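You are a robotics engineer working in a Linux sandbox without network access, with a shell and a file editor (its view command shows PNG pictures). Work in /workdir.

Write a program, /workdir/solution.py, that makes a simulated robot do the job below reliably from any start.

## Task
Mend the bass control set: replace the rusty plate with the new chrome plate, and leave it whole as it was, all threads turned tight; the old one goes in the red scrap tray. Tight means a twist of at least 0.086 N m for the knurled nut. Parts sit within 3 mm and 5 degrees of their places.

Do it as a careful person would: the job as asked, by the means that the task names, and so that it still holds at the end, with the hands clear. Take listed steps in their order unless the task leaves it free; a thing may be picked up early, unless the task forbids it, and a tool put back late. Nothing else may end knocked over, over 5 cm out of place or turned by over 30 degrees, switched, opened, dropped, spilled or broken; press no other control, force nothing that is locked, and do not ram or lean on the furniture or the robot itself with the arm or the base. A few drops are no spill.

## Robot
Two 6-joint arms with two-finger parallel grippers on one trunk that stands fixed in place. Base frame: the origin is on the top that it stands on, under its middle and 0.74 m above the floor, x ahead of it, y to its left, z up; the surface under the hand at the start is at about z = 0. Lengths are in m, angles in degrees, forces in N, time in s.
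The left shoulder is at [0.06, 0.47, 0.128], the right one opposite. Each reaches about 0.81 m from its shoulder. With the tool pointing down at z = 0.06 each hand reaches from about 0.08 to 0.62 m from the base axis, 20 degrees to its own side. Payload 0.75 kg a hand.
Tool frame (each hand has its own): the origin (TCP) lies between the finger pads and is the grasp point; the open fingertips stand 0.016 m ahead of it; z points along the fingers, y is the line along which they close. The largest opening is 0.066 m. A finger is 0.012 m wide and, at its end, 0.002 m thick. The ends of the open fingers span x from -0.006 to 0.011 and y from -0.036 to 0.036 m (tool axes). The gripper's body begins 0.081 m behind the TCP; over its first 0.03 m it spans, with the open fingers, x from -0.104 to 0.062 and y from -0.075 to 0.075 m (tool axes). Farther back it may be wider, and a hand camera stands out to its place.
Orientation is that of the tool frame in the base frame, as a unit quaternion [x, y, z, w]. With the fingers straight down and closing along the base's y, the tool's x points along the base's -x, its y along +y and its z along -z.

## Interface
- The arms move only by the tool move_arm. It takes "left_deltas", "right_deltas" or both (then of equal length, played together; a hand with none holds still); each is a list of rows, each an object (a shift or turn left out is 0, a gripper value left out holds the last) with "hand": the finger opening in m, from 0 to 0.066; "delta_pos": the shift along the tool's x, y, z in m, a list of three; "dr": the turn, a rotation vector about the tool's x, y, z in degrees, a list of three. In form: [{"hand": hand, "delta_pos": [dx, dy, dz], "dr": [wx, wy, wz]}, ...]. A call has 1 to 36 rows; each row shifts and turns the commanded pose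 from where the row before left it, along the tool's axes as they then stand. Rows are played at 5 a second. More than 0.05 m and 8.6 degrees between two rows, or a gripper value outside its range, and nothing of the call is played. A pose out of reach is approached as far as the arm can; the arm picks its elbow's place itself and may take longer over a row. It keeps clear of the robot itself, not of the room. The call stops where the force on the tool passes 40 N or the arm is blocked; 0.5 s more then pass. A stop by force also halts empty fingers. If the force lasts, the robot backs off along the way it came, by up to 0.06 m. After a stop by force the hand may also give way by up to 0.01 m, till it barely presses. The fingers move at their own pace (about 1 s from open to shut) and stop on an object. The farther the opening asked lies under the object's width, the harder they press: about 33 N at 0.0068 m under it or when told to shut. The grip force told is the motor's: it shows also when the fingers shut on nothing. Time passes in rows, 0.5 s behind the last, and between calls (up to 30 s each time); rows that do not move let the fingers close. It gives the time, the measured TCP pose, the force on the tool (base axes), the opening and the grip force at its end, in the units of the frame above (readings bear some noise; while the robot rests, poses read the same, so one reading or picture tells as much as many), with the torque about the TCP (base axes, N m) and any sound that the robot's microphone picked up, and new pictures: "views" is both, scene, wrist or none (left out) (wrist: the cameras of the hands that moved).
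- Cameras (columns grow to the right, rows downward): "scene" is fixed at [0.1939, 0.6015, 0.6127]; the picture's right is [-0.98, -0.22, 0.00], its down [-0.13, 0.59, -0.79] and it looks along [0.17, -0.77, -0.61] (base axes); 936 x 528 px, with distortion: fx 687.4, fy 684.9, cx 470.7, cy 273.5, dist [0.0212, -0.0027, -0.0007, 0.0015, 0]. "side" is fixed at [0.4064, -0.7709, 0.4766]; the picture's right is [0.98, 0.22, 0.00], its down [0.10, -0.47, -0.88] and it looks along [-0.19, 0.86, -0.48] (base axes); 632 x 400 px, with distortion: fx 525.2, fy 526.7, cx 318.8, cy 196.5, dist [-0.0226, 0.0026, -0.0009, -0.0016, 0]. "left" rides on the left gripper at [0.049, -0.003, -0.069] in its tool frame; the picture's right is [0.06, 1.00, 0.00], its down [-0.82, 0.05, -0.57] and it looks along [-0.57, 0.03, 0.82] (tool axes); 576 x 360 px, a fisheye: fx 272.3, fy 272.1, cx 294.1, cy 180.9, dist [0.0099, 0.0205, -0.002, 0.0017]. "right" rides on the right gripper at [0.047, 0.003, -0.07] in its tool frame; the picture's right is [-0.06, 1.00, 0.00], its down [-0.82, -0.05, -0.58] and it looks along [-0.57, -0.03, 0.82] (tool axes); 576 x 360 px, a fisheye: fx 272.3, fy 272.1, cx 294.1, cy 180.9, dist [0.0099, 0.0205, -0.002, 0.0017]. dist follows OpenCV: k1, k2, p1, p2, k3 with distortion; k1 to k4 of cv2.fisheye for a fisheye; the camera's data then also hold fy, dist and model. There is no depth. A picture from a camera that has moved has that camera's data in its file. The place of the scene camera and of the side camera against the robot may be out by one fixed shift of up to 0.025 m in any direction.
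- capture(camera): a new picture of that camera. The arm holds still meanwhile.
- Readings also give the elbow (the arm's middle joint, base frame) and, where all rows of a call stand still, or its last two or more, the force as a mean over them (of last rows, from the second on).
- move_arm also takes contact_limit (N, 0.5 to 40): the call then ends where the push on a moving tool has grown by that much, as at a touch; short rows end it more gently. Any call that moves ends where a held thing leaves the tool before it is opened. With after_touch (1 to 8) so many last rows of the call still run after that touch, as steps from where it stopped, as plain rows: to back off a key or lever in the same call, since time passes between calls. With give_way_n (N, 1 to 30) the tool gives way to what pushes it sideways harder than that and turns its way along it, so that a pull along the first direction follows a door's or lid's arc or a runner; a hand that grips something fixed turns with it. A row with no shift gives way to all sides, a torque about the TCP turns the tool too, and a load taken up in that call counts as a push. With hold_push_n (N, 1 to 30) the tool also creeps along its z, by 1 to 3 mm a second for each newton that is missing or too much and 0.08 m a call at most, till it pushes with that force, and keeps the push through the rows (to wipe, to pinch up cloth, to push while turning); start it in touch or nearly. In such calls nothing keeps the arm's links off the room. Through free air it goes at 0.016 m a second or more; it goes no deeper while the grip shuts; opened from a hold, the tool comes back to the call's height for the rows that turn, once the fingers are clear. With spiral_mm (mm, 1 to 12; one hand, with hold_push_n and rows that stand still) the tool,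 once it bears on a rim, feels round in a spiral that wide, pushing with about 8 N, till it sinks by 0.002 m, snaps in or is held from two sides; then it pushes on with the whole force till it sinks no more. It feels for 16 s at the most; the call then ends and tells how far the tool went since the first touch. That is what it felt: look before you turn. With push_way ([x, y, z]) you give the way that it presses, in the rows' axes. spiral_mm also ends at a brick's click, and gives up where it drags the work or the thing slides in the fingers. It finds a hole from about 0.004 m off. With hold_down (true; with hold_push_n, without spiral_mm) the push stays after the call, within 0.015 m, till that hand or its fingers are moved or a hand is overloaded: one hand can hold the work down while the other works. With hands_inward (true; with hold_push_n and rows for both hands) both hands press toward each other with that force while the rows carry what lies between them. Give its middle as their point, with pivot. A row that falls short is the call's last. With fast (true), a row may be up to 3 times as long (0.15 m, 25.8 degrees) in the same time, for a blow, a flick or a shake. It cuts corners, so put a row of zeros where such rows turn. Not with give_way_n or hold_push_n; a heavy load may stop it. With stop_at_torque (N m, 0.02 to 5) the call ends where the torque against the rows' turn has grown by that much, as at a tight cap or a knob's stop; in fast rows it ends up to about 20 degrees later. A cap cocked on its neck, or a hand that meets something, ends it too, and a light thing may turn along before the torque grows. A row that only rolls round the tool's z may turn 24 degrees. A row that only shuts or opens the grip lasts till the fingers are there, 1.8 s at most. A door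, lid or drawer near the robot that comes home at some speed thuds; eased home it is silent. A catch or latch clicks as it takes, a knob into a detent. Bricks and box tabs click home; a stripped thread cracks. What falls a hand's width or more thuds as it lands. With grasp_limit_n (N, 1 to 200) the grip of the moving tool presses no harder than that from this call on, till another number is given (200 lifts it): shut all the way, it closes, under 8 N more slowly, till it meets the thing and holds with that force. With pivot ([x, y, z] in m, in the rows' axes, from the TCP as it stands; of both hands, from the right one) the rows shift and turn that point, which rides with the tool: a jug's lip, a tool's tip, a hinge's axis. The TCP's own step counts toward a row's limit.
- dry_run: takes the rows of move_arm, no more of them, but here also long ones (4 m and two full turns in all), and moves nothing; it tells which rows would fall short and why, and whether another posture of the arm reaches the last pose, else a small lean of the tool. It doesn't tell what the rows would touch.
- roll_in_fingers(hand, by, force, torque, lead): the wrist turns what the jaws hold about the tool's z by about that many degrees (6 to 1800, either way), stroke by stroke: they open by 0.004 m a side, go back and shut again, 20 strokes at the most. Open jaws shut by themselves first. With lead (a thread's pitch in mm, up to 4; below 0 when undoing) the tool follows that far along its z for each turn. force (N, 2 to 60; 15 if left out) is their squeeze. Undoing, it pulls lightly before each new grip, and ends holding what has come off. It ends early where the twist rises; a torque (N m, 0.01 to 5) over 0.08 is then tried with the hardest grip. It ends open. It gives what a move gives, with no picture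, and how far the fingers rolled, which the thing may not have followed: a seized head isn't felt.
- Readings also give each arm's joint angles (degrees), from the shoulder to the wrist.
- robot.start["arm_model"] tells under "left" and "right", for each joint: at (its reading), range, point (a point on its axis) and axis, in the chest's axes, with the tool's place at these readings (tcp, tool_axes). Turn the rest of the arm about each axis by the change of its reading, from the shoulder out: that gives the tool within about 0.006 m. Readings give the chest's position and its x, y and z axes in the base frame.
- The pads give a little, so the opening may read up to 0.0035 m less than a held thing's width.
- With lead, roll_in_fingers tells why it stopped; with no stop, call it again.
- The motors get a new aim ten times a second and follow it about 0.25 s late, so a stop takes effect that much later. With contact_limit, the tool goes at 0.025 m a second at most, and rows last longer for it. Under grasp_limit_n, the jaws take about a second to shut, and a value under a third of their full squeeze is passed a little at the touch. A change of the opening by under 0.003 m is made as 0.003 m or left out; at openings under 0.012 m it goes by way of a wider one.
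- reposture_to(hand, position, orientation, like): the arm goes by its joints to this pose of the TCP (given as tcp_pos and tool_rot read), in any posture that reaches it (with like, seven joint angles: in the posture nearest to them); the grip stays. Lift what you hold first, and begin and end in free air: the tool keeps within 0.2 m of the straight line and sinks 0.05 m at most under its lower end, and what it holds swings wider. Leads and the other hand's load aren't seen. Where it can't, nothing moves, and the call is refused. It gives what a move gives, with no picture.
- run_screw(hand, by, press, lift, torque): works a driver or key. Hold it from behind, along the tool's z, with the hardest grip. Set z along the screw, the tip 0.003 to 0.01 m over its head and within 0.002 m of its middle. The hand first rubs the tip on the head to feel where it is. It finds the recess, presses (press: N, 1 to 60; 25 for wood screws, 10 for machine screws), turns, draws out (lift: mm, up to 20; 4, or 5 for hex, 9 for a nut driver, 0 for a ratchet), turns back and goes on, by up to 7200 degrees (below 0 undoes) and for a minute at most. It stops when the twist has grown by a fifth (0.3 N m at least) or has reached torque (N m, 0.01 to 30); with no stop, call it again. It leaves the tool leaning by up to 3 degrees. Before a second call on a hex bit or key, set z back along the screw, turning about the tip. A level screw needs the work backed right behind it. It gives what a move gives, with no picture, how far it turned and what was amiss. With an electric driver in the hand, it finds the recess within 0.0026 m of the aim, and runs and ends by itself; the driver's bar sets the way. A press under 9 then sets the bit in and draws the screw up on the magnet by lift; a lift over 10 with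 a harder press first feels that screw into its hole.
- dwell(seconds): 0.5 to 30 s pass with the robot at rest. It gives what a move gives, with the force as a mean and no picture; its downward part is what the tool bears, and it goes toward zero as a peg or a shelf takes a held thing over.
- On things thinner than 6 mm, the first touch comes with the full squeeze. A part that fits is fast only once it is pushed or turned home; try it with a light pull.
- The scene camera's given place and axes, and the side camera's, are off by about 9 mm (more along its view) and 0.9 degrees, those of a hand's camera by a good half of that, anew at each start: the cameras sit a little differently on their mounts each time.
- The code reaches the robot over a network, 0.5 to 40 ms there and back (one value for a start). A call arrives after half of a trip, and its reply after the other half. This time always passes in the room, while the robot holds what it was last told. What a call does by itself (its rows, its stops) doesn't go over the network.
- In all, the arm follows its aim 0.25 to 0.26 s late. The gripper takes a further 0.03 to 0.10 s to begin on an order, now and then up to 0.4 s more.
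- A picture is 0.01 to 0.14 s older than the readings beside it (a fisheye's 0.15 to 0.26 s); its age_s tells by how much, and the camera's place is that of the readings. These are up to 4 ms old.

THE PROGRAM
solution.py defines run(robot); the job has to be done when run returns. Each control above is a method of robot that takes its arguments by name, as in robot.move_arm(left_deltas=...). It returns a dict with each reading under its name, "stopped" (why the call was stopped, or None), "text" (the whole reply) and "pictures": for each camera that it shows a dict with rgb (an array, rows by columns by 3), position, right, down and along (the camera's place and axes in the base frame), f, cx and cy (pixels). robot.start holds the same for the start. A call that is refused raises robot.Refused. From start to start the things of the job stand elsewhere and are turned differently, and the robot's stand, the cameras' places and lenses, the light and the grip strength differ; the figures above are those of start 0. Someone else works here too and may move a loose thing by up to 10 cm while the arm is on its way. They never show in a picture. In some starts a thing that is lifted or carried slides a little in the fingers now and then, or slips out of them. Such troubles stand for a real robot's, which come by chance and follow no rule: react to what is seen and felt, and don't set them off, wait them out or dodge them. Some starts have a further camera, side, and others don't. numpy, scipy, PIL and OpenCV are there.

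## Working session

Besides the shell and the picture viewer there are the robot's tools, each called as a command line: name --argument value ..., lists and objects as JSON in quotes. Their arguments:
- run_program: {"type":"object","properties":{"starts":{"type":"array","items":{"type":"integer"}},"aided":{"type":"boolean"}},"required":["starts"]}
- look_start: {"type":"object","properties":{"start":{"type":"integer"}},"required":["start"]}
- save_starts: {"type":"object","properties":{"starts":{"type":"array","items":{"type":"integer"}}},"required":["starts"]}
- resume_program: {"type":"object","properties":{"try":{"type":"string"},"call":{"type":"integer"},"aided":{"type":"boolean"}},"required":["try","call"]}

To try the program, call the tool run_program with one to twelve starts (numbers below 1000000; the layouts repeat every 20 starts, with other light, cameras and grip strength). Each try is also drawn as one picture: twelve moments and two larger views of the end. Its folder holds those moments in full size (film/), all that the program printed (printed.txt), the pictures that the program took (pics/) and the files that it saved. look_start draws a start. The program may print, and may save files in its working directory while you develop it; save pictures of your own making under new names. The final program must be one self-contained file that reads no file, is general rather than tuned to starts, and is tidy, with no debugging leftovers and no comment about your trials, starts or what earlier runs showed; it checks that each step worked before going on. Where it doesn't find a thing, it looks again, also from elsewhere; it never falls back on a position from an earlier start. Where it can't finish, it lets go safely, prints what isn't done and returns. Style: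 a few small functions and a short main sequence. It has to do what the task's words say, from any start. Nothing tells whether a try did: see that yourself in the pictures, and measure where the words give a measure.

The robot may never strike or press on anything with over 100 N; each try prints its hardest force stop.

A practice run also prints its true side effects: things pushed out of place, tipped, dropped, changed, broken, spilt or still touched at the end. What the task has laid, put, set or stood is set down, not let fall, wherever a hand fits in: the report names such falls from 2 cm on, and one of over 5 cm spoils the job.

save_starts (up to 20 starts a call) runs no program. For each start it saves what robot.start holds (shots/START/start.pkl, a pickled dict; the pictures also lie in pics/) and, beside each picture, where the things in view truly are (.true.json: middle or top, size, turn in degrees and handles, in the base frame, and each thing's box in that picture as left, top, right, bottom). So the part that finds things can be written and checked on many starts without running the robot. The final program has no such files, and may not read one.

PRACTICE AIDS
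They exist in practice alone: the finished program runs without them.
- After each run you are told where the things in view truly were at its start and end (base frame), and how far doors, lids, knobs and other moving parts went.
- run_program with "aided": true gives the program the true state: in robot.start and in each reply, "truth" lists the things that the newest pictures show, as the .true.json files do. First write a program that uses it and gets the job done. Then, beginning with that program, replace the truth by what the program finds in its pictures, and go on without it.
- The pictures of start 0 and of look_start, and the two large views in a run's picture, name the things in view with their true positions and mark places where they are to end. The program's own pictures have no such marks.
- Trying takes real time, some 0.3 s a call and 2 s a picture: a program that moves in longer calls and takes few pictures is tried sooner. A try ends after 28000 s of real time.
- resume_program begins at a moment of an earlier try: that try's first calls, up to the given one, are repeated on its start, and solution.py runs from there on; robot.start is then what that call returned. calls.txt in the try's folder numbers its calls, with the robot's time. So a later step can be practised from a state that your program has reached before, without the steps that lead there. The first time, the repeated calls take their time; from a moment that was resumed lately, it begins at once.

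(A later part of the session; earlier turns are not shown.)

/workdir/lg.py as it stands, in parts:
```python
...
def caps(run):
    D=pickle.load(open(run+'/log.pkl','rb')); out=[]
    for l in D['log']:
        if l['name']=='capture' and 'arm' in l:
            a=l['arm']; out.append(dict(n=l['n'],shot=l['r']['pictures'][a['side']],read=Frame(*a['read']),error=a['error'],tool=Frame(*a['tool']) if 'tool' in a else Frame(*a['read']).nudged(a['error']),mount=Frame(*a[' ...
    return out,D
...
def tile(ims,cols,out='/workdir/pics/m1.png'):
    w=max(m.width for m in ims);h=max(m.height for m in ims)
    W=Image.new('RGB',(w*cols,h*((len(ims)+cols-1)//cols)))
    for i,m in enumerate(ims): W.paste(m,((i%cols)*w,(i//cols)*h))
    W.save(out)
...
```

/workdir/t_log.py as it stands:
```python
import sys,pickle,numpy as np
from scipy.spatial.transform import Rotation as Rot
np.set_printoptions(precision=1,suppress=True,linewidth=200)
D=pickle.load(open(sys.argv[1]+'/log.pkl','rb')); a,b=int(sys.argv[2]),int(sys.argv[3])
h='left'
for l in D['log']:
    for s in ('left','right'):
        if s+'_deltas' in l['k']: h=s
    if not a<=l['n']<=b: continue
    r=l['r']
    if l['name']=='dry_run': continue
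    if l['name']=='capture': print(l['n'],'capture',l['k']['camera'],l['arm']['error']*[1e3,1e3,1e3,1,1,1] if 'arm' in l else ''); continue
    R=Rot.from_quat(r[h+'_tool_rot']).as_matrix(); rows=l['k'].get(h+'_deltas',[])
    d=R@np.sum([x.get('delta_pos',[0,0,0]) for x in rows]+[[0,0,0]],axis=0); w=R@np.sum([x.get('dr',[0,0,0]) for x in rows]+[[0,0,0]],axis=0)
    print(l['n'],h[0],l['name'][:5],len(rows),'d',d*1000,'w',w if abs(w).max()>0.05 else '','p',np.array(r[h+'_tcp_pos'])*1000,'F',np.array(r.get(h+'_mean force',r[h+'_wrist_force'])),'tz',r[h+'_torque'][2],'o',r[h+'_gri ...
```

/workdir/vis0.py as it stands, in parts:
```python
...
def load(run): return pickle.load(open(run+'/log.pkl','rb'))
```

run_program --starts '[0,1,2,3,4,5,10,14,15,16,17,19]' --aided true

```text
start 0: the program ran to its end; ended at 1762 s after 1993 calls; force stops 0; side effects: none; picture: runs/051_start0/film.png
truly, at the start (base frame, m): chrome plate middle [0.268, 0.137, 0.019], turned -23.0 degrees; knurled nut middle [0.366, 0.012, 0.039], turned -90.0 degrees; dome knob middle [0.366, 0.012, 0.053], turned -90.0 degrees; knurled nut middle [0.366, -0.04, 0.039], turned -90.0 degrees; dome knob middle [0.366, -0.04, 0.053], turned -90.0 degrees; knurled nut middle [0.366, -0.092, 0.039], turned -90.0 degrees; dome knob middle [0.366, -0.092, 0.053], turned -90.0 degrees; rusty plate middle [0.366, -0.04, 0.035], turned -90.0 degrees; red scrap tray top [0.318, -0.256, 0.004], turned -88.0 degrees; scrap tray middle [0.318, -0.256, 0.014], turned -88.0 degrees; plate rest middle [0.268, 0.137, 0.009], turned -113.0 degrees; leaflet middle [0.608, 0.037, 0.133], turned -94.0 degrees; ferrite bar middle [0.296, -0.48, 0.018], turned -90.0 degrees; keeper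 bar middle [0.351, -0.48, 0.018], turned -90.0 degrees; ribbed board middle [0.351, -0.48, 0.007], turned -90.0 degrees; keeper bar middle [0.406, -0.48, 0.018], turned -90.0 degrees
truly, at the end (base frame, m): chrome plate middle [0.265, 0.139, 0.019], turned -23.0 degrees; knurled nut middle [0.295, 0.057, 0.003], turned 145.0 degrees; dome knob middle [0.296, 0.01, 0.009], turned -91.0 degrees; knurled nut middle [0.26, -0.058, 0.003], turned -22.0 degrees; dome knob middle [0.298, -0.036, 0.009], turned -89.0 degrees; knurled nut middle [0.366, -0.092, 0.039], turned -90.0 degrees; dome knob middle [0.301, -0.089, 0.009], turned -89.0 degrees; rusty plate middle [0.366, -0.04, 0.035], turned -90.0 degrees; red scrap tray top [0.318, -0.256, 0.004], turned -88.0 degrees; ferrite bar middle [0.296, -0.48, 0.018], turned -90.0 degrees; keeper bar middle [0.351, -0.48, 0.018], turned -90.0 degrees; scrap tray middle [0.318, -0.256, 0.014], turned -88.0 degrees; ribbed board middle [0.351, -0.48, 0.007], turned -90.0 degrees; keeper bar middle [0.406, -0.48, 0.018], turned -90.0 degrees; plate rest middle [0.268, 0.137, 0.009], turned -113.0 degrees; pickup base middle [0.291, -0.66, 0.023], turned -90.0 degrees
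MOVED 769 nut [233.  46.] 0
MOVED 1045 knob [218. -73.] 0
MOVED 1309 nut [354.  80.] 0
MOVED 1584 knob [210. -15.] 0
MOVED 1848 nut [249. 103.] 0
calls 1993 real 1105

start 1: the program ran to its end; ended at 1582 s after 1813 calls; force stops 0; side effects: none; picture: runs/051_start1/film.png
truly, at the start (base frame, m): chrome plate middle [0.405, 0.202, 0.019], turned 32.0 degrees; knurled nut middle [0.316, 0.062, 0.039], turned -90.0 degrees; dome knob middle [0.316, 0.062, 0.053], turned -90.0 degrees; knurled nut middle [0.316, 0.01, 0.039], turned -90.0 degrees; dome knob middle [0.316, 0.01, 0.053], turned -90.0 degrees; knurled nut middle [0.316, -0.042, 0.039], turned -90.0 degrees; dome knob middle [0.316, -0.042, 0.053], turned -90.0 degrees; rusty plate middle [0.316, 0.01, 0.035], turned -90.0 degrees; red scrap tray top [0.223, -0.042, 0.004], turned 5.0 degrees; scrap tray middle [0.223, -0.042, 0.014], turned 5.0 degrees; plate rest middle [0.405, 0.202, 0.009], turned -58.0 degrees; leaflet middle [0.492, -0.111, 0.133], turned -82.0 degrees; keeper bar middle [0.301, -0.43, 0.018], turned -90.0 degrees; ferrite bar middle [0.246, -0.43, 0.018], turned -90.0 degrees
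truly, at the end (base frame, m): chrome plate middle [0.405, 0.203, 0.019], turned 30.0 degrees; knurled nut middle [0.267, 0.137, 0.003], turned 110.0 degrees; dome knob middle [0.312, 0.137, 0.009], turned -92.0 degrees; knurled nut middle [0.195, 0.089, 0.003], turned 111.0 degrees; dome knob middle [0.246, 0.096, 0.009], turned -91.0 degrees; knurled nut middle [0.316, -0.042, 0.039], turned -90.0 degrees; dome knob middle [0.315, -0.126, 0.009], turned -88.0 degrees; rusty plate middle [0.316, 0.01, 0.035], turned -90.0 degrees; red scrap tray top [0.224, -0.057, 0.004], turned 5.0 degrees; ferrite bar middle [0.246, -0.43, 0.018], turned -90.0 degrees; keeper bar middle [0.301, -0.43, 0.018], turned -90.0 degrees; ribbed board middle [0.301, -0.43, 0.007], turned -90.0 degrees; keeper bar middle [0.356, -0.43, 0.018], turned -90.0 degrees; pickup base middle [0.241, -0.61, 0.023], turned -90.0 degrees; plate rest middle [0.405, 0.202, 0.009], turned -58.0 degrees; pickup shell middle [0.361, -0.61, 0.011], turned -90.0 degrees
MOVED 757 nut [324. 201.] 0
MOVED 1039 knob [ 360. -155.] 0
1231 pick_up Trouble('the fingers did not get beside the nut')
mover failed the fingers did not get beside the nut
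MOVED 1367 knob [ 385. -146.] 0
MOVED 1643 nut [364. 139.] 0
calls 1813 real 1063

start 2: the program ran to its end; ended at 1715 s after 1981 calls; force stops 0; side effects: none; picture: runs/051_start2/film.png
truly, at the start (base frame, m): chrome plate middle [0.242, 0.136, 0.019], turned -10.0 degrees; knurled nut middle [0.366, 0.112, 0.039], turned -90.0 degrees; dome knob middle [0.366, 0.112, 0.053], turned -90.0 degrees; knurled nut middle [0.366, 0.06, 0.039], turned -90.0 degrees; dome knob middle [0.366, 0.06, 0.053], turned -90.0 degrees; knurled nut middle [0.366, 0.008, 0.039], turned -90.0 degrees; dome knob middle [0.366, 0.008, 0.053], turned -90.0 degrees; rusty plate middle [0.366, 0.06, 0.035], turned -90.0 degrees; red scrap tray top [0.34, -0.152, 0.004], turned -96.0 degrees; plate rest middle [0.242, 0.136, 0.009], turned -100.0 degrees; scrap tray middle [0.34, -0.152, 0.014], turned -96.0 degrees; leaflet middle [0.588, 0.034, 0.133], turned -89.0 degrees; keeper bar middle [0.351, -0.38, 0.018], turned -90.0 degrees; ferrite bar middle [0.296, -0.38, 0.018], turned -90.0 degrees; keeper bar middle [0.406, -0.38, 0.018], turned -90.0 degrees; ribbed board middle [0.351, -0.38, 0.007], turned -90.0 degrees
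truly, at the end (base frame, m): chrome plate middle [0.242, 0.136, 0.019], turned -10.0 degrees; knurled nut middle [0.31, 0.187, 0.003], turned 69.0 degrees; dome knob middle [0.367, 0.199, 0.009], turned -92.0 degrees; knurled nut middle [0.258, 0.034, 0.003], turned 126.0 degrees; dome knob middle [0.293, 0.059, 0.009], turned -89.0 degrees; knurled nut middle [0.366, 0.008, 0.039], turned -90.0 degrees; dome knob middle [0.297, 0.01, 0.009], turned -90.0 degrees; rusty plate middle [0.366, 0.06, 0.035], turned -90.0 degrees; red scrap tray top [0.34, -0.152, 0.004], turned -96.0 degrees; ferrite bar middle [0.296, -0.38, 0.018], turned -90.0 degrees; keeper bar middle [0.351, -0.38, 0.018], turned -90.0 degrees; ribbed board middle [0.351, -0.38, 0.007], turned -90.0 degrees; keeper bar middle [0.406, -0.38, 0.018], turned -90.0 degrees; pickup base middle [0.291, -0.56, 0.023], turned -90.0 degrees; pickup shell middle [0.411, -0.56, 0.011], turned -90.0 degrees; plate rest middle [0.242, 0.136, 0.009], turned -100.0 degrees
MOVED 754 nut [304. -22.] 0
MOVED 1018 knob [438. 194.] 0
MOVED 1277 nut [304. 273.] 0
MOVED 1538 knob [406. 245.] 0
MOVED 1834 nut [399. 223.] 0
calls 1981 real 1097

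start 3: the program ran to its end; ended at 1797 s after 1996 calls; force stops 0; side effects: none; picture: runs/051_start3/film.png
truly, at the start (base frame, m): chrome plate middle [0.34, 0.235, 0.019], turned -22.0 degrees; knurled nut middle [0.316, 0.062, 0.039], turned -90.0 degrees; dome knob middle [0.316, 0.062, 0.053], turned -90.0 degrees; knurled nut middle [0.316, 0.01, 0.039], turned -90.0 degrees; dome knob middle [0.316, 0.01, 0.053], turned -90.0 degrees; knurled nut middle [0.316, -0.042, 0.039], turned -90.0 degrees; dome knob middle [0.316, -0.042, 0.053], turned -90.0 degrees; rusty plate middle [0.316, 0.01, 0.035], turned -90.0 degrees; red scrap tray top [0.362, -0.218, 0.004], turned -111.0 degrees; plate rest middle [0.34, 0.235, 0.009], turned -112.0 degrees; scrap tray middle [0.362, -0.218, 0.014], turned -111.0 degrees; leaflet middle [0.562, 0.09, 0.133], turned -93.0 degrees; keeper bar middle [0.356, -0.43, 0.018], turned -90.0 degrees; keeper bar middle [0.301, -0.43, 0.018], turned -90.0 degrees; ribbed board middle [0.301, -0.43, 0.007], turned -90.0 degrees; ferrite bar middle [0.246, -0.43, 0.018], turned -90.0 degrees
truly, at the end (base frame, m): chrome plate middle [0.34, 0.235, 0.019], turned -22.0 degrees; knurled nut middle [0.319, 0.14, 0.003], turned 113.0 degrees; dome knob middle [0.244, 0.06, 0.009], turned -90.0 degrees; knurled nut middle [0.209, 0.03, 0.003], turned 113.0 degrees; dome knob middle [0.204, -0.02, 0.009], turned -91.0 degrees; knurled nut middle [0.316, -0.042, 0.039], turned -90.0 degrees; dome knob middle [0.244, -0.04, 0.009], turned -90.0 degrees; rusty plate middle [0.316, 0.01, 0.035], turned -90.0 degrees; red scrap tray top [0.362, -0.218, 0.004], turned -111.0 degrees; ferrite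 bar middle [0.246, -0.43, 0.018], turned -90.0 degrees; keeper bar middle [0.301, -0.43, 0.018], turned -90.0 degrees; ribbed board middle [0.301, -0.43, 0.007], turned -90.0 degrees; keeper bar middle [0.356, -0.43, 0.018], turned -90.0 degrees; plate rest middle [0.34, 0.235, 0.009], turned -112.0 degrees; scrap tray middle [0.362, -0.218, 0.014], turned -111.0 degrees; pickup base middle [0.241, -0.61, 0.023], turned -90.0 degrees
MOVED 762 nut [182. -45.] 0
MOVED 1038 knob [166. -39.] 16
MOVED 1308 nut [189. 114.] 0
MOVED 1569 knob [182. -15.] 0
MOVED 1849 nut [393.  86.] 0
calls 1996 real 1122

start 4: the program ran to its end; ended at 1756 s after 1966 calls; force stops 0; side effects: none; picture: runs/051_start4/film.png
truly, at the start (base frame, m): chrome plate middle [0.296, 0.291, 0.019], turned -29.0 degrees; knurled nut middle [0.266, 0.112, 0.039], turned -90.0 degrees; dome knob middle [0.266, 0.112, 0.053], turned -90.0 degrees; knurled nut middle [0.266, 0.06, 0.039], turned -90.0 degrees; dome knob middle [0.266, 0.06, 0.053], turned -90.0 degrees; knurled nut middle [0.266, 0.008, 0.039], turned -90.0 degrees; dome knob middle [0.266, 0.008, 0.053], turned -90.0 degrees; rusty plate middle [0.266, 0.06, 0.035], turned -90.0 degrees; red scrap tray top [0.298, -0.105, 0.004], turned 82.0 degrees; scrap tray middle [0.298, -0.105, 0.014], turned 82.0 degrees; plate rest middle [0.296, 0.291, 0.009], turned -119.0 degrees; leaflet middle [0.549, 0.128, 0.133], turned -90.0 degrees; keeper bar middle [0.306, -0.38, 0.018], turned -90.0 degrees; keeper bar middle [0.251, -0.38, 0.018], turned -90.0 degrees; ribbed board middle [0.251, -0.38, 0.007], turned -90.0 degrees; ferrite bar middle [0.196, -0.38, 0.018], turned -90.0 degrees
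truly, at the end (base frame, m): chrome plate middle [0.296, 0.291, 0.019], turned -29.0 degrees; knurled nut middle [0.266, 0.196, 0.003], turned 47.0 degrees; dome knob middle [0.194, 0.109, 0.009], turned -90.0 degrees; knurled nut middle [0.192, 0.152, 0.003], turned 113.0 degrees; dome knob middle [0.195, 0.057, 0.009], turned -89.0 degrees; knurled nut middle [0.266, 0.008, 0.039], turned -90.0 degrees; dome knob middle [0.19, 0.004, 0.009], turned -112.0 degrees; rusty plate middle [0.266, 0.06, 0.035], turned -90.0 degrees; red scrap tray top [0.298, -0.105, 0.004], turned 82.0 degrees; keeper bar middle [0.251, -0.38, 0.018], turned -90.0 degrees; ferrite bar middle [0.196, -0.38, 0.018], turned -90.0 degrees; keeper bar middle [0.306, -0.38, 0.018], turned -90.0 degrees; ribbed board middle [0.251, -0.38, 0.007], turned -90.0 degrees; plate rest middle [0.296, 0.291, 0.009], turned -119.0 degrees; pickup base middle [0.191, -0.56, 0.023], turned -90.0 degrees; pickup shell middle [0.311, -0.56, 0.011], turned -90.0 degrees
MOVED 767 nut [323. 238.] 0
MOVED 1028 knob [171. -14.] 0
MOVED 1294 nut [319. 190.] 0
MOVED 1555 knob [159. -44.] 0
MOVED 1826 nut [259. 271.] 0
calls 1966 real 1108

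start 5: the program ran to its end; ended at 1449 s after 1620 calls; force stops 0; side effects: none; picture: runs/051_start5/film.png
truly, at the start (base frame, m): chrome plate middle [0.319, 0.135, 0.019], turned -33.0 degrees; knurled nut middle [0.266, 0.012, 0.039], turned -90.0 degrees; dome knob middle [0.266, 0.012, 0.053], turned -90.0 degrees; knurled nut middle [0.266, -0.04, 0.039], turned -90.0 degrees; dome knob middle [0.266, -0.04, 0.053], turned -90.0 degrees; knurled nut middle [0.266, -0.092, 0.039], turned -90.0 degrees; dome knob middle [0.266, -0.092, 0.053], turned -90.0 degrees; rusty plate middle [0.266, -0.04, 0.035], turned -90.0 degrees; red scrap tray top [0.226, -0.277, 0.004], turned -87.0 degrees; leaflet middle [0.529, -0.047, 0.133], turned -86.0 degrees; plate rest middle [0.319, 0.135, 0.009], turned -123.0 degrees; scrap tray middle [0.226, -0.277, 0.014], turned -87.0 degrees; keeper bar middle [0.306, -0.48, 0.018], turned -90.0 degrees; keeper bar middle [0.251, -0.48, 0.018], turned -90.0 degrees; ribbed board middle [0.251, -0.48, 0.007], turned -90.0 degrees; ferrite bar middle [0.196, -0.48, 0.018], turned -90.0 degrees
truly, at the end (base frame, m): chrome plate middle [0.318, 0.135, 0.019], turned -31.0 degrees; knurled nut middle [0.183, 0.11, 0.003], turned 70.0 degrees; dome knob middle [0.259, 0.102, 0.009], turned -92.0 degrees; knurled nut middle [0.189, 0.065, 0.003], turned -21.0 degrees; dome knob middle [0.195, -0.036, 0.009], turned -90.0 degrees; knurled nut middle [0.266, -0.092, 0.039], turned -90.0 degrees; dome knob middle [0.194, -0.09, 0.009], turned -61.0 degrees; rusty plate middle [0.266, -0.04, 0.035], turned -90.0 degrees; red scrap tray top [0.226, -0.277, 0.004], turned -87.0 degrees;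 keeper bar middle [0.251, -0.48, 0.018], turned -90.0 degrees; ferrite bar middle [0.196, -0.48, 0.018], turned -90.0 degrees; keeper bar middle [0.306, -0.48, 0.018], turned -90.0 degrees; scrap tray middle [0.226, -0.277, 0.014], turned -87.0 degrees; ribbed board middle [0.251, -0.48, 0.007], turned -90.0 degrees; plate rest middle [0.319, 0.135, 0.009], turned -123.0 degrees; pickup base middle [0.191, -0.66, 0.023], turned -90.0 degrees
698 pick_up Trouble('the nut does not stand under the hand')
mover failed the nut does not stand under the hand
MOVED 831 knob [351.  58.] 0
MOVED 1110 nut [187. 105.] 0
1316 pick_up Trouble('the fingers did not get beside the knob')
mover failed the fingers did not get beside the knob
MOVED 1456 nut [124. 103.] 16
calls 1620 real 1001

start 10: the program ran to its end; ended at 1745 s after 2010 calls; force stops 0; side effects: none; picture: runs/051_start10/film.png
truly, at the start (base frame, m): chrome plate middle [0.345, 0.151, 0.019], turned -5.0 degrees; knurled nut middle [0.366, 0.012, 0.039], turned -90.0 degrees; dome knob middle [0.366, 0.012, 0.053], turned -90.0 degrees; knurled nut middle [0.366, -0.04, 0.039], turned -90.0 degrees; dome knob middle [0.366, -0.04, 0.053], turned -90.0 degrees; knurled nut middle [0.366, -0.092, 0.039], turned -90.0 degrees; dome knob middle [0.366, -0.092, 0.053], turned -90.0 degrees; rusty plate middle [0.366, -0.04, 0.035], turned -90.0 degrees; red scrap tray top [0.294, -0.248, 0.004], turned -100.0 degrees; plate rest middle [0.345, 0.151, 0.009], turned -95.0 degrees; scrap tray middle [0.294, -0.248, 0.014], turned -100.0 degrees; leaflet middle [0.609, 0.017, 0.133], turned -84.0 degrees; ferrite bar middle [0.296, -0.48, 0.018], turned -90.0 degrees; keeper bar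 middle [0.351, -0.48, 0.018], turned -90.0 degrees; ribbed board middle [0.351, -0.48, 0.007], turned -90.0 degrees; keeper bar middle [0.406, -0.48, 0.018], turned -90.0 degrees
truly, at the end (base frame, m): chrome plate middle [0.345, 0.151, 0.019], turned -5.0 degrees; knurled nut middle [0.296, 0.051, 0.003], turned 68.0 degrees; dome knob middle [0.363, 0.093, 0.009], turned -90.0 degrees; knurled nut middle [0.282, 0.009, 0.003], turned -22.0 degrees; dome knob middle [0.298, -0.035, 0.009], turned -127.0 degrees; knurled nut middle [0.366, -0.092, 0.039], turned -90.0 degrees; dome knob middle [0.298, -0.088, 0.009], turned -60.0 degrees; rusty plate middle [0.366, -0.04, 0.035], turned -90.0 degrees; red scrap tray top [0.294, -0.248, 0.004], turned -100.0 degrees; ferrite bar middle [0.296, -0.48, 0.018], turned -90.0 degrees; keeper bar middle [0.351, -0.48, 0.018], turned -90.0 degrees; scrap tray middle [0.294, -0.248, 0.014], turned -100.0 degrees; ribbed board middle [0.351, -0.48, 0.007], turned -90.0 degrees; keeper bar middle [0.406, -0.48, 0.018], turned -90.0 degrees; plate rest middle [0.345, 0.151, 0.009], turned -95.0 degrees; pickup base middle [0.291, -0.66, 0.023], turned -90.0 degrees
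MOVED 780 nut [344.  96.] 0
MOVED 1057 knob [ 350. -177.] 0
MOVED 1318 nut [227.  27.] 0
MOVED 1601 knob [246.   6.] 0
MOVED 1865 nut [169. -80.] 0
calls 2010 real 1104

start 14: the program ran to its end; ended at 1683 s after 2115 calls; force stops 0; side effects: none; picture: runs/051_start14/film.png
truly, at the start (base frame, m): chrome plate middle [0.129, 0.092, 0.019], turned -15.0 degrees; knurled nut middle [0.266, 0.062, 0.039], turned -90.0 degrees; dome knob middle [0.266, 0.062, 0.053], turned -90.0 degrees; knurled nut middle [0.266, 0.01, 0.039], turned -90.0 degrees; dome knob middle [0.266, 0.01, 0.053], turned -90.0 degrees; knurled nut middle [0.266, -0.042, 0.039], turned -90.0 degrees; dome knob middle [0.266, -0.042, 0.053], turned -90.0 degrees; rusty plate middle [0.266, 0.01, 0.035], turned -90.0 degrees; red scrap tray top [0.295, -0.193, 0.004], turned -94.0 degrees; leaflet middle [0.48, 0.091, 0.133], turned -86.0 degrees; scrap tray middle [0.295, -0.193, 0.014], turned -94.0 degrees; plate rest middle [0.129, 0.092, 0.009], turned -105.0 degrees; keeper bar middle [0.306, -0.43, 0.018], turned -90.0 degrees; keeper bar middle [0.251, -0.43, 0.018], turned -90.0 degrees; ribbed board middle [0.251, -0.43, 0.007], turned -90.0 degrees; ferrite bar middle [0.196, -0.43, 0.018], turned -90.0 degrees
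truly, at the end (base frame, m): chrome plate middle [0.129, 0.092, 0.019], turned -15.0 degrees; knurled nut middle [0.218, 0.136, 0.003], turned 112.0 degrees; dome knob middle [0.266, 0.14, 0.009], turned -91.0 degrees; knurled nut middle [0.173, 0.145, 0.003], turned 143.0 degrees; dome knob middle [0.194, 0.007, 0.009], turned -90.0 degrees; knurled nut middle [0.266, -0.042, 0.039], turned -90.0 degrees; dome knob middle [0.198, -0.042, 0.009], turned -90.0 degrees; rusty plate middle [0.266, 0.01, 0.035], turned -90.0 degrees; red scrap tray top [0.295, -0.193, 0.004], turned -94.0 degrees; keeper bar middle [0.251, -0.43, 0.018], turned -90.0 degrees; ferrite bar middle [0.196, -0.43, 0.018], turned -90.0 degrees; keeper bar middle [0.306, -0.43, 0.018], turned -90.0 degrees; ribbed board middle [0.251, -0.43, 0.007], turned -90.0 degrees; scrap tray middle [0.295, -0.193, 0.014], turned -94.0 degrees; pickup base middle [0.191, -0.61, 0.023], turned -90.0 degrees; pickup shell middle [0.311, -0.61, 0.011], turned -90.0 degrees
MOVED 782 nut [168. 216.] 0
MOVED 1079 knob [135. -45.] 16
MOVED 1347 nut [250. 184.] 0
MOVED 1633 knob [113.   9.] 16
MOVED 1930 nut [125. 140.] 16
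calls 2115 real 1113

start 15: the program ran to its end; ended at 1728 s after 1969 calls; force stops 0; side effects: none; picture: runs/051_start15/film.png
truly, at the start (base frame, m): chrome plate middle [0.31, 0.282, 0.019], turned -35.0 degrees; knurled nut middle [0.366, 0.112, 0.039], turned -90.0 degrees; dome knob middle [0.366, 0.112, 0.053], turned -90.0 degrees; knurled nut middle [0.366, 0.06, 0.039], turned -90.0 degrees; dome knob middle [0.366, 0.06, 0.053], turned -90.0 degrees; knurled nut middle [0.366, 0.008, 0.039], turned -90.0 degrees; dome knob middle [0.366, 0.008, 0.053], turned -90.0 degrees; rusty plate middle [0.366, 0.06, 0.035], turned -90.0 degrees; red scrap tray top [0.339, -0.166, 0.004], turned -90.0 degrees; scrap tray middle [0.339, -0.166, 0.014], turned -90.0 degrees; plate rest middle [0.31, 0.282, 0.009], turned -125.0 degrees; leaflet middle [0.602, 0.089, 0.133], turned -89.0 degrees; keeper bar middle [0.351, -0.38, 0.018], turned -90.0 degrees; ferrite bar middle [0.296, -0.38, 0.018], turned -90.0 degrees; keeper bar middle [0.406, -0.38, 0.018], turned -90.0 degrees; ribbed board middle [0.351, -0.38, 0.007], turned -90.0 degrees
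truly, at the end (base frame, m): chrome plate middle [0.31, 0.282, 0.019], turned -35.0 degrees; knurled nut middle [0.298, 0.154, 0.003], turned 111.0 degrees; dome knob middle [0.301, 0.107, 0.009], turned -90.0 degrees; knurled nut middle [0.264, 0.077, 0.003], turned 111.0 degrees; dome knob middle [0.298, 0.053, 0.009], turned -91.0 degrees; knurled nut middle [0.366, 0.008, 0.039], turned -90.0 degrees; dome knob middle [0.295, 0.005, 0.009], turned -92.0 degrees; rusty plate middle [0.366, 0.06, 0.035], turned -90.0 degrees; red scrap tray top [0.339, -0.166, 0.004], turned -90.0 degrees; ferrite bar middle [0.296, -0.38, 0.018], turned -90.0 degrees; keeper bar middle [0.351, -0.38, 0.018], turned -90.0 degrees; ribbed board middle [0.351, -0.38, 0.007], turned -90.0 degrees; plate rest middle [0.31, 0.282, 0.009], turned -125.0 degrees; keeper bar middle [0.406, -0.38, 0.018], turned -90.0 degrees; pickup base middle [0.291, -0.56, 0.023], turned -90.0 degrees; pickup shell middle [0.411, -0.56, 0.011], turned -90.0 degrees
MOVED 770 nut [238. 179.] 0
MOVED 1033 knob [234. -17.] 0
MOVED 1301 nut [228.  31.] 0
MOVED 1563 knob [228.  72.] 0
MOVED 1827 nut [269. 134.] 0
calls 1969 real 1094

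start 16: the program ran to its end; ended at 1814 s after 2063 calls; force stops 0; side effects: none; picture: runs/051_start16/film.png
truly, at the start (base frame, m): chrome plate middle [0.289, 0.198, 0.019], turned 20.0 degrees; knurled nut middle [0.316, 0.012, 0.039], turned -90.0 degrees; dome knob middle [0.316, 0.012, 0.053], turned -90.0 degrees; knurled nut middle [0.316, -0.04, 0.039], turned -90.0 degrees; dome knob middle [0.316, -0.04, 0.053], turned -90.0 degrees; knurled nut middle [0.316, -0.092, 0.039], turned -90.0 degrees; dome knob middle [0.316, -0.092, 0.053], turned -90.0 degrees; rusty plate middle [0.316, -0.04, 0.035], turned -90.0 degrees; red scrap tray top [0.338, -0.219, 0.004], turned -105.0 degrees; scrap tray middle [0.338, -0.219, 0.014], turned -105.0 degrees; plate rest middle [0.289, 0.198, 0.009], turned -70.0 degrees; leaflet middle [0.589, 0.067, 0.133], turned -91.0 degrees; keeper bar middle [0.356, -0.48, 0.018], turned -90.0 degrees; keeper bar middle [0.301, -0.48, 0.018], turned -90.0 degrees; ribbed board middle [0.301, -0.48, 0.007], turned -90.0 degrees; ferrite bar middle [0.246, -0.48, 0.018], turned -90.0 degrees
truly, at the end (base frame, m): chrome plate middle [0.289, 0.198, 0.019], turned 20.0 degrees; knurled nut middle [0.319, 0.096, 0.003], turned 113.0 degrees; dome knob middle [0.24, 0.011, 0.009], turned -90.0 degrees; knurled nut middle [0.212, -0.067, 0.003], turned -24.0 degrees; dome knob middle [0.244, -0.04, 0.009], turned -90.0 degrees; knurled nut middle [0.316, -0.092, 0.039], turned -90.0 degrees; dome knob middle [0.245, -0.096, 0.009], turned -91.0 degrees; rusty plate middle [0.316, -0.04, 0.035], turned -90.0 degrees; red scrap tray top [0.338, -0.219, 0.004], turned -105.0 degrees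; ferrite bar middle [0.246, -0.48, 0.018], turned -90.0 degrees; keeper bar middle [0.301, -0.48, 0.018], turned -90.0 degrees; ribbed board middle [0.301, -0.48, 0.007], turned -90.0 degrees; keeper bar middle [0.356, -0.48, 0.018], turned -90.0 degrees; scrap tray middle [0.338, -0.219, 0.014], turned -105.0 degrees; plate rest middle [0.289, 0.198, 0.009], turned -70.0 degrees; pickup base middle [0.241, -0.66, 0.023], turned -90.0 degrees
MOVED 764 nut [405.  91.] 0
MOVED 1044 knob [165. -73.] 16
1095 pick_up Trouble('the knob does not stand under the hand')
MOVED 1380 nut [398. 136.] 0
MOVED 1641 knob [184. -17.] 0
MOVED 1919 nut [ 160. -137.] 0
calls 2063 real 1126

start 17: the program ran to its end; ended at 1682 s after 1954 calls; force stops 0; side effects: none; picture: runs/051_start17/film.png
truly, at the start (base frame, m): chrome plate middle [0.331, 0.16, 0.019], turned 0.0 degrees; knurled nut middle [0.316, 0.062, 0.039], turned -90.0 degrees; dome knob middle [0.316, 0.062, 0.053], turned -90.0 degrees; knurled nut middle [0.316, 0.01, 0.039], turned -90.0 degrees; dome knob middle [0.316, 0.01, 0.053], turned -90.0 degrees; knurled nut middle [0.316, -0.042, 0.039], turned -90.0 degrees; dome knob middle [0.316, -0.042, 0.053], turned -90.0 degrees; rusty plate middle [0.316, 0.01, 0.035], turned -90.0 degrees; red scrap tray top [0.227, -0.177, 0.004], turned -105.0 degrees; scrap tray middle [0.227, -0.177, 0.014], turned -105.0 degrees; plate rest middle [0.331, 0.16, 0.009], turned -90.0 degrees; leaflet middle [0.581, -0.086, 0.133], turned -95.0 degrees; keeper bar middle [0.356, -0.43, 0.018], turned -90.0 degrees; keeper bar middle [0.301, -0.43, 0.018], turned -90.0 degrees; ribbed board middle [0.301, -0.43, 0.007], turned -90.0 degrees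; ferrite bar middle [0.246, -0.43, 0.018], turned -90.0 degrees
truly, at the end (base frame, m): chrome plate middle [0.331, 0.16, 0.019], turned 0.0 degrees; knurled nut middle [0.233, 0.114, 0.003], turned 113.0 degrees; dome knob middle [0.246, 0.069, 0.009], turned -90.0 degrees; knurled nut middle [0.207, 0.01, 0.003], turned 112.0 degrees; dome knob middle [0.251, 0.024, 0.009], turned -90.0 degrees; knurled nut middle [0.316, -0.042, 0.039], turned -90.0 degrees; dome knob middle [0.248, -0.019, 0.009], turned -90.0 degrees; rusty plate middle [0.316, 0.01, 0.035], turned -90.0 degrees; red scrap tray top [0.227, -0.177, 0.004], turned -105.0 degrees; ferrite bar middle [0.246, -0.43, 0.018], turned -90.0 degrees; keeper bar middle [0.301, -0.43, 0.018], turned -90.0 degrees; ribbed board middle [0.301, -0.43, 0.007], turned -90.0 degrees; keeper bar middle [0.356, -0.43, 0.018], turned -90.0 degrees; scrap tray middle [0.227, -0.177, 0.014], turned -105.0 degrees; pickup base middle [0.241, -0.61, 0.023], turned -90.0 degrees; plate rest middle [0.331, 0.16, 0.009], turned -90.0 degrees
MOVED 758 nut [171. 110.] 0
MOVED 1020 knob [170. -64.] 0
MOVED 1284 nut [187. -53.] 0
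MOVED 1552 knob [188. -88.] 0
MOVED 1812 nut [175. 153.] 0
calls 1954 real 1081

start 19: the program ran to its end; ended at 2561 s after 2869 calls; force stops 0; side effects: none; picture: runs/051_start19/film.png
truly, at the start (base frame, m): chrome plate middle [0.144, 0.181, 0.019], turned 5.0 degrees; knurled nut middle [0.266, 0.062, 0.039], turned -90.0 degrees; dome knob middle [0.266, 0.062, 0.053], turned -90.0 degrees; knurled nut middle [0.266, 0.01, 0.039], turned -90.0 degrees; dome knob middle [0.266, 0.01, 0.053], turned -90.0 degrees; knurled nut middle [0.266, -0.042, 0.039], turned -90.0 degrees; dome knob middle [0.266, -0.042, 0.053], turned -90.0 degrees; rusty plate middle [0.266, 0.01, 0.035], turned -90.0 degrees; red scrap tray top [0.217, -0.156, 0.004], turned -120.0 degrees; leaflet middle [0.48, 0.039, 0.133], turned -84.0 degrees; scrap tray middle [0.217, -0.156, 0.014], turned -120.0 degrees; plate rest middle [0.144, 0.181, 0.009], turned -85.0 degrees; keeper bar middle [0.251, -0.43, 0.018], turned -90.0 degrees; keeper bar middle [0.306, -0.43, 0.018], turned -90.0 degrees; ferrite bar middle [0.196, -0.43, 0.018], turned -90.0 degrees; ribbed board middle [0.251, -0.43, 0.007], turned -90.0 degrees
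truly, at the end (base frame, m): chrome plate middle [0.144, 0.181, 0.019], turned 5.0 degrees; knurled nut middle [0.267, 0.14, 0.003], turned 112.0 degrees; dome knob middle [0.197, 0.058, 0.009], turned -89.0 degrees; knurled nut middle [0.198, 0.104, 0.003], turned 111.0 degrees; dome knob middle [0.197, 0.009, 0.009], turned -90.0 degrees; knurled nut middle [0.266, -0.042, 0.039], turned -90.0 degrees; dome knob middle [0.191, -0.04, 0.009], turned -91.0 degrees; rusty plate middle [0.266, 0.01, 0.035], turned -90.0 degrees; red scrap tray top [0.217, -0.156, 0.004], turned -120.0 degrees; keeper bar middle [0.251, -0.43, 0.018], turned -90.0 degrees; ferrite bar middle [0.196, -0.43, 0.018], turned -90.0 degrees; keeper bar middle [0.306, -0.43, 0.018], turned -90.0 degrees; ribbed board middle [0.251, -0.43, 0.007], turned -90.0 degrees; scrap tray middle [0.217, -0.156, 0.014], turned -120.0 degrees; plate rest middle [0.144, 0.181, 0.009], turned -85.0 degrees; pickup base middle [0.191, -0.61, 0.023], turned -90.0 degrees
MOVED 761 nut [123. 122.] 16
863 search Trouble('the nut was not found')
980 search Trouble('the nut was not found')
1097 search Trouble('the nut was not found')
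1213 search Trouble('the nut was not found')
1330 search Trouble('the nut was not found')
1446 search Trouble('the nut was not found')
1563 search Trouble('the nut was not found')
1634 pick_up Trouble('the fingers did not get beside the nut')
MOVED 1911 knob [148. -24.] 16
MOVED 2192 nut [313. 119.] 0
MOVED 2458 knob [133.  66.] 16
MOVED 2724 nut [332.  68.] 0
calls 2869 real 1523
```

```bash
cd /workdir && f() { echo "== $1"; awk -v a=$2 -v b=$3 '$1>=a && $1<=b' runs/051_start$1/trace.txt | grep -v "fit_base\|correct\|\[dry\]" | cut -c1-170; }; f 19 761 863; f 19 1580 1700 | grep -v "glide True"; f 1 1100 1250 | grep -v "glide True"; f 5 1270 1320; f 16 1044 1130
```

```text
== 19
 761 MOVED 761 nut [123. 122.] 16
 761 >> carry nut6.3
 761   >> pick_up nut6.3
 762     >> hover
 767       find nut r30 [220.4 109.3   0. ] [0.  0.  0.1] d [28.8  8. ] s -0.41
 767       >> search
 782         find nut r140 [125.2 118.9   0. ] [0.  0.  0.1] d [-66.4  17.6] s 0.06
 797         find nut r300 [128.4 120.5   0. ] [0.  0.  0.1] d [-63.2  19.2] s 0.61
 803       find nut r30 [124.4 120.5   0. ] [0.  0.  0.1] d [-4.  0.] s 0.41
 803       >> search
 818         find nut r140 [ 84.4 154.9   0. ] [0.  0.  0.1] d [-107.2   53.6] s 0.02
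 833         find nut r300 [ 291.6 -179.5    0. ] [0.  0.  0.1] d [ 100.  -280.8] s 0.15
 848         find nut r300 [30.8 15.7  0. ] [0.  0.  0.1] d [-160.8  -85.6] s 0.12
 863         find nut r450 [292.4 -81.9   0. ] [0.  0.  0.1] d [ 100.8 -183.2] s 0.15
 863         !! search Trouble('the nut was not found')
 863 >> back_off
== 19
1583       find nut r30 [162.   96.5   0. ] [0.  0.  0.1] d [-29.6  -4.8] s -0.49
1583       >> search
1598         find nut r140 [126.  118.9   0. ] [0.  0.  0.1] d [-65.6  17.6] s 0.24
1613         find nut r300 [129.2 120.5   0. ] [0.  0.  0.1] d [-62.4  19.2] s 0.66
1618       find nut r30 [122.  121.3   0. ] [0.  0.  0.1] d [-7.2  0.8] s 0.89
1621     >> hover
1625       find nut r30 [122.  121.3   0. ] [0.  0.  0.1] d [0. 0.] s 0.92
1626     [move_arm] left hand out of reach, approached as far as the arm can: row 1 (row 1: the arm would meet the robot's body; short by 0.006 m and 1.0 degrees)
1627     [move_arm] left hand out of reach, approached as far as the arm can: row 1 (row 1: the arm would meet the robot's body; short by 0.009 m and 0.0 degrees)
1627     glide False miss [15.3 16.2 46.4 -0.3 -1.1 -0.2] l tip [137.6 137.4  81.3] F [ 0.  8. -1.] w 33.6
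1629     find nut r8 [122.  121.3   0. ] [0.  0.  0.1] d [0. 0.] s 0.90
1629     fit_outline [121.9 121.2  -0. ] [0.  0.  0.1] d [-0.2 -0.  -0.   0.   0.  -0. ] q 0.50
1630     [move_arm] left hand out of reach, approached as far as the arm can: row 1 (row 1: the arm would meet the robot's body; short by 0.009 m and 0.0 degrees)
1630     glide False miss [15.4 16.  76.6 -0.3 -1.1 -0.2] l tip [137.6 137.1  81.5] F [-1.  6. -1.] w 33.6
1630     touch 81.6
1634     !! pick_up Trouble('the fingers did not get beside the nut')
1634 >> back_off
1649 >> carry nut6.3
1649   >> pick_up nut6.3
1650     >> hover
1656       find nut r30 [123.6 120.5   0. ] [0.  0.  0.1] d [ 1.6 -0.8] s 0.67
1664     >> hover
1668       find nut r30 [123.6 120.5   0. ] [0.  0.  0.1] d [0. 0.] s 0.67
1684     find nut r8 [124.4 120.5   0. ] [0.  0.  0.1] d [0.8 0. ] s 0.69
1684     fit_outline [123.9 120.8  -0. ] [-0.  -0.   0.1] d [-0.5  0.3 -0.  -0.  -0.   0. ] q 0.65
1697     glide False miss [0.4 0.1 7.2 0.1 0.2 0.2] l tip [124.2 120.9   1.6] F [0. 0. 8.] w 33.9
1697     touch 0.2
== 1
1103     glide False miss [-0.1  1.1  7.   0.2 -0.   0.1] r tip [ 359.9 -153.5   -0. ] F [-1. -2.  8.] w 34.0
1103     touch -0.0
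1118     grasp True r tip [ 360.3 -153.8    1.8] F [1. 1. 0.] w 18.9
1128     fit_outline [ 3.6 -0.1 17.8] [0. 0. 0.] d [ 0.3 -0.1  0.   0.   0.   0. ] q 0.83
1128   >> park knob-29.0
1160     glide False miss [-0.3 -0.2  7.  -0.1 -0.1 -0.1] r tip [ 319.  -113.2    1.8] F [-1.  1.  8.] w 18.9
1160     touch 0.0
1175     >> hover
1180       find knob r30 [ 320.8 -112.5    0. ] [0.  0.  1.3] d [2.4 0.8] s 0.98
1188 >> pick_up nut23.0
1191   >> hover
1196     find nut r30 [198.2 104.5   0. ] [0.  0.  1.5] d [0. 0.] s 0.63
1196   >> hover
1200     find nut r30 [198.2  98.9   0. ] [0.  0.  1.4] d [ 0.  -5.6] s 0.81
1216   find nut r8 [199.   98.1   0. ] [0.  0.  1.4] d [ 0.8 -0.8] s 0.89
1216   fit_outline [199.6  98.6   0. ] [ 0.  -0.   1.4] d [ 0.7  0.5  0.   0.  -0.   0. ] q 0.69
1227   glide False miss [-0.2 -0.5 11.7 -0.3 -0.1  0. ] l tip [199.4  98.    6. ] F [ 3. -3.  8.] w 33.7
1227   touch 4.7
1231   !! pick_up Trouble('the fingers did not get beside the nut')
1231 >> back_off
== 5
1271       find nut r30 [194.1  59.9   0. ] [ 0.   0.  -1.3] d [ 3.2 -4.8] s 0.85
1275 >> pick_up knob7.0
1276   >> hover
1281     find knob r30 [264.5  98.1   0. ] [ 0.   0.  -1.1] d [1.6 0. ] s 1.00
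1281   >> hover
1285     find knob r30 [264.5  98.1   0. ] [ 0.   0.  -1.2] d [0. 0.] s 1.00
1300   glide True miss [ 0.   0.5  0.1 -0.2  0.3  0.1] l tip [264.5  98.6  35.1] F [ 1. -2.  4.] w 33.7
1302   find knob r8 [264.5  97.3   0. ] [ 0.   0.  -1.2] d [ 0.  -0.8] s 0.87
1302   fit_outline [263.5  97.1   0. ] [ 0.   0.  -1.2] d [-1.1 -0.2  0.   0.   0.   0. ] q 1.00
1311   glide True miss [-0.3 -0.6  0.8 -0.1  0.3 -0. ] l tip [263.1  96.5   5.8] F [ 2. -1.  4.] w 33.7
1312   glide False miss [-0.2 -0.7 12.  -0.1  0.3 -0. ] l tip [263.2  96.4   5. ] F [ 1. -2.  7.] w 33.7
1312   touch 5.0
1316   !! pick_up Trouble('the fingers did not get beside the knob')
1316 >> back_off
== 16
1044 MOVED 1044 knob [165. -73.] 16
1044 >> carry knob-94.1
1044   >> pick_up knob-94.1
1045     >> hover
1050       find knob r30 [267.7 -82.7   0. ] [0.  0.  0.1] d [18.4 15.2] s -0.50
1050       >> search
1065         find knob r140 [166.9 -76.3   0. ] [0.  0.  0.1] d [-82.4  21.6] s 0.86
1071       find knob r30 [168.5 -73.1   0. ] [0.  0.  0.1] d [1.6 3.2] s 0.97
1074     >> hover
1078       find knob r30 [170.9 -70.7   0. ] [0. 0. 0.] d [2.4 2.4] s 0.99
1093     glide True miss [-0.9 -0.  -1.1  0.8 -0.4  0.1] r tip [170.2 -70.5  33.9] F [-0. -1.  4.] w 33.8
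1095     find knob r8 [167.7 -77.9   0. ] [0. 0. 0.] d [-3.2 -7.2] s -0.50
1095     fit_outline [167.7 -77.9   0. ] [0. 0. 0.] d [0. 0. 0. 0. 0. 0.] q 0.00
1095     !! pick_up Trouble('the knob does not stand under the hand')
1095 >> back_off
1112   glide True miss [ 0.3 -1.5  0.4 -1.4  0.3 -0.1] r tip [170.2 -72.7  53.9] F [ 1. -0. -6.] w 46.0
1113 >> carry knob-94.1
1113   >> pick_up knob-94.1
1114     >> hover
1120       find knob r30 [175.7 -44.3   0. ] [0.  0.  0.1] d [ 7.2 28.8] s 0.09
1120       >> search
```

```bash
cd /workdir && python3 t_log.py runs/051_start19 1613 1630 | cut -c1-150; python3 t_log.py runs/051_start19 797 803 | cut -c1-150; python3 - <<'E'
from lg import *
D=pickle.load(open('runs/051_start1/log.pkl','rb')); last=None
for l in D['log']:
    for t in l['r'].get('truth') or []:
        if t['name']=='scrap tray':
            c=np.round(np.array(t['centre'])*1000)
            if last is None or abs(c-last).max()>=2: print(l['n'],l['name'],c); last=c
C,D=caps('runs/051_start19')
tile([Image.fromarray(c['shot']['rgb']) for c in C if c['n'] in (803,1618,1625,1656)],2)
E
```

```text
1613 l move_ 4 d [-11.3  -0.9   7.5] w [ -0.3 -30.    1.6] p [216.4 218.8 186.9] F [ 5.  -6.2  1.9] tz -0.06 o 0.0336
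1615 l move_ 5 d [-65.2 -81.4 -77.6] w [-0.   0.   0.1] p [150.8 141.  110. ] F [-0.9  6.6 -0.4] tz -0.05 o 0.0336
1616 l move_ 3 d [  0.5  -0.3 -12. ] w  p [152.2 136.6 102.5] F [ 0.4 -1.3  3.5] tz -0.03 o 0.0336
1617 l dwell 0 d [0. 0. 0.] w  p [152.1 136.7 102.3] F [ 0.6 -0.5  3.6] tz -0.06 o 0.0336
1618 capture left [-0.3 -0.2 -0.3  1.9 -0.3 -0. ]
1619 l dwell 0 d [0. 0. 0.] w  p [152.1 136.8 102.1] F [ 0.4 -0.5  3.5] tz 0.01 o 0.0336
1620 capture left [-0.3 -0.2 -0.3  1.9 -0.3 -0. ]
1622 l move_ 1 d [-7.7  0.9 11.7] w  p [145.3 140.8 104.6] F [ 1.7 -4.4 -4.5] tz -0.1 o 0.0336
1623 l move_ 3 d [  0.5  -0.3 -12. ] w  p [145.8 137.5 101.9] F [ 1.1 -0.1  3.2] tz -0.02 o 0.0336
1624 l dwell 0 d [0. 0. 0.] w  p [145.7 137.6 101.7] F [ 0.7 -0.8  3.6] tz -0.04 o 0.0336
1625 capture left [-0.3 -0.2 -0.3  1.9 -0.3 -0. ]
1626 l move_ 2 d [-20.3 -16.1  -3.6] w [1.2 1.6 0.6] p [140.8 137.6  97.7] F [-0.9  6.8 -0.7] tz -0.14 o 0.0336
1627 l move_ 1 d [-4.9 -5.  -5.1] w [-0.   0.   0.1] p [140.6 137.7  97.7] F [ 0.1  7.6 -0.8] tz -0.14 o 0.0336
1628 l dwell 0 d [0. 0. 0.] w  p [140.6 137.5  97.8] F [-0.7  6.5 -0.5] tz -0.13 o 0.0336
1629 capture left [-0.3 -0.2 -0.3  1.9 -0.3 -0. ]
1630 l move_ 1 d [-4.9 -5.  -5.1] w [-0.   0.   0.1] p [140.6 137.4  97.9] F [-1.4  6.3 -1.2] tz -0.09 o 0.0336
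797 l move_ 4 d [-11.1  -1.1   7.8] w [ -0.2 -30.    0.8] p [198.  202.  186.6] F [ 4.5 -7.4  2.4] tz -0.12 o 0.0336
800 l move_ 5 d [-74.8 -80.  -66.2] w [ 0.  16.  -0.2] p [135.7 125.9 111.6] F [-1.7  8.1 -1. ] tz -0.13 o 0.0336
801 l move_ 3 d [  0.2  -0.  -12. ] w  p [135.6 121.3 103.1] F [-0.9 -0.1  3.1] tz 0.03 o 0.0336
802 l dwell 0 d [0. 0. 0.] w  p [135.6 121.4 102.9] F [ 0.5 -0.9  3.7] tz 0.05 o 0.0336
803 capture left [-0.3 -0.2 -0.3  1.9 -0.3 -0. ]
1 move_arm [223. -42.  14.]
623 move_arm [224. -46.  14.]
1226 move_arm [224. -48.  14.]
1236 move_arm [224. -57.  14.]
```

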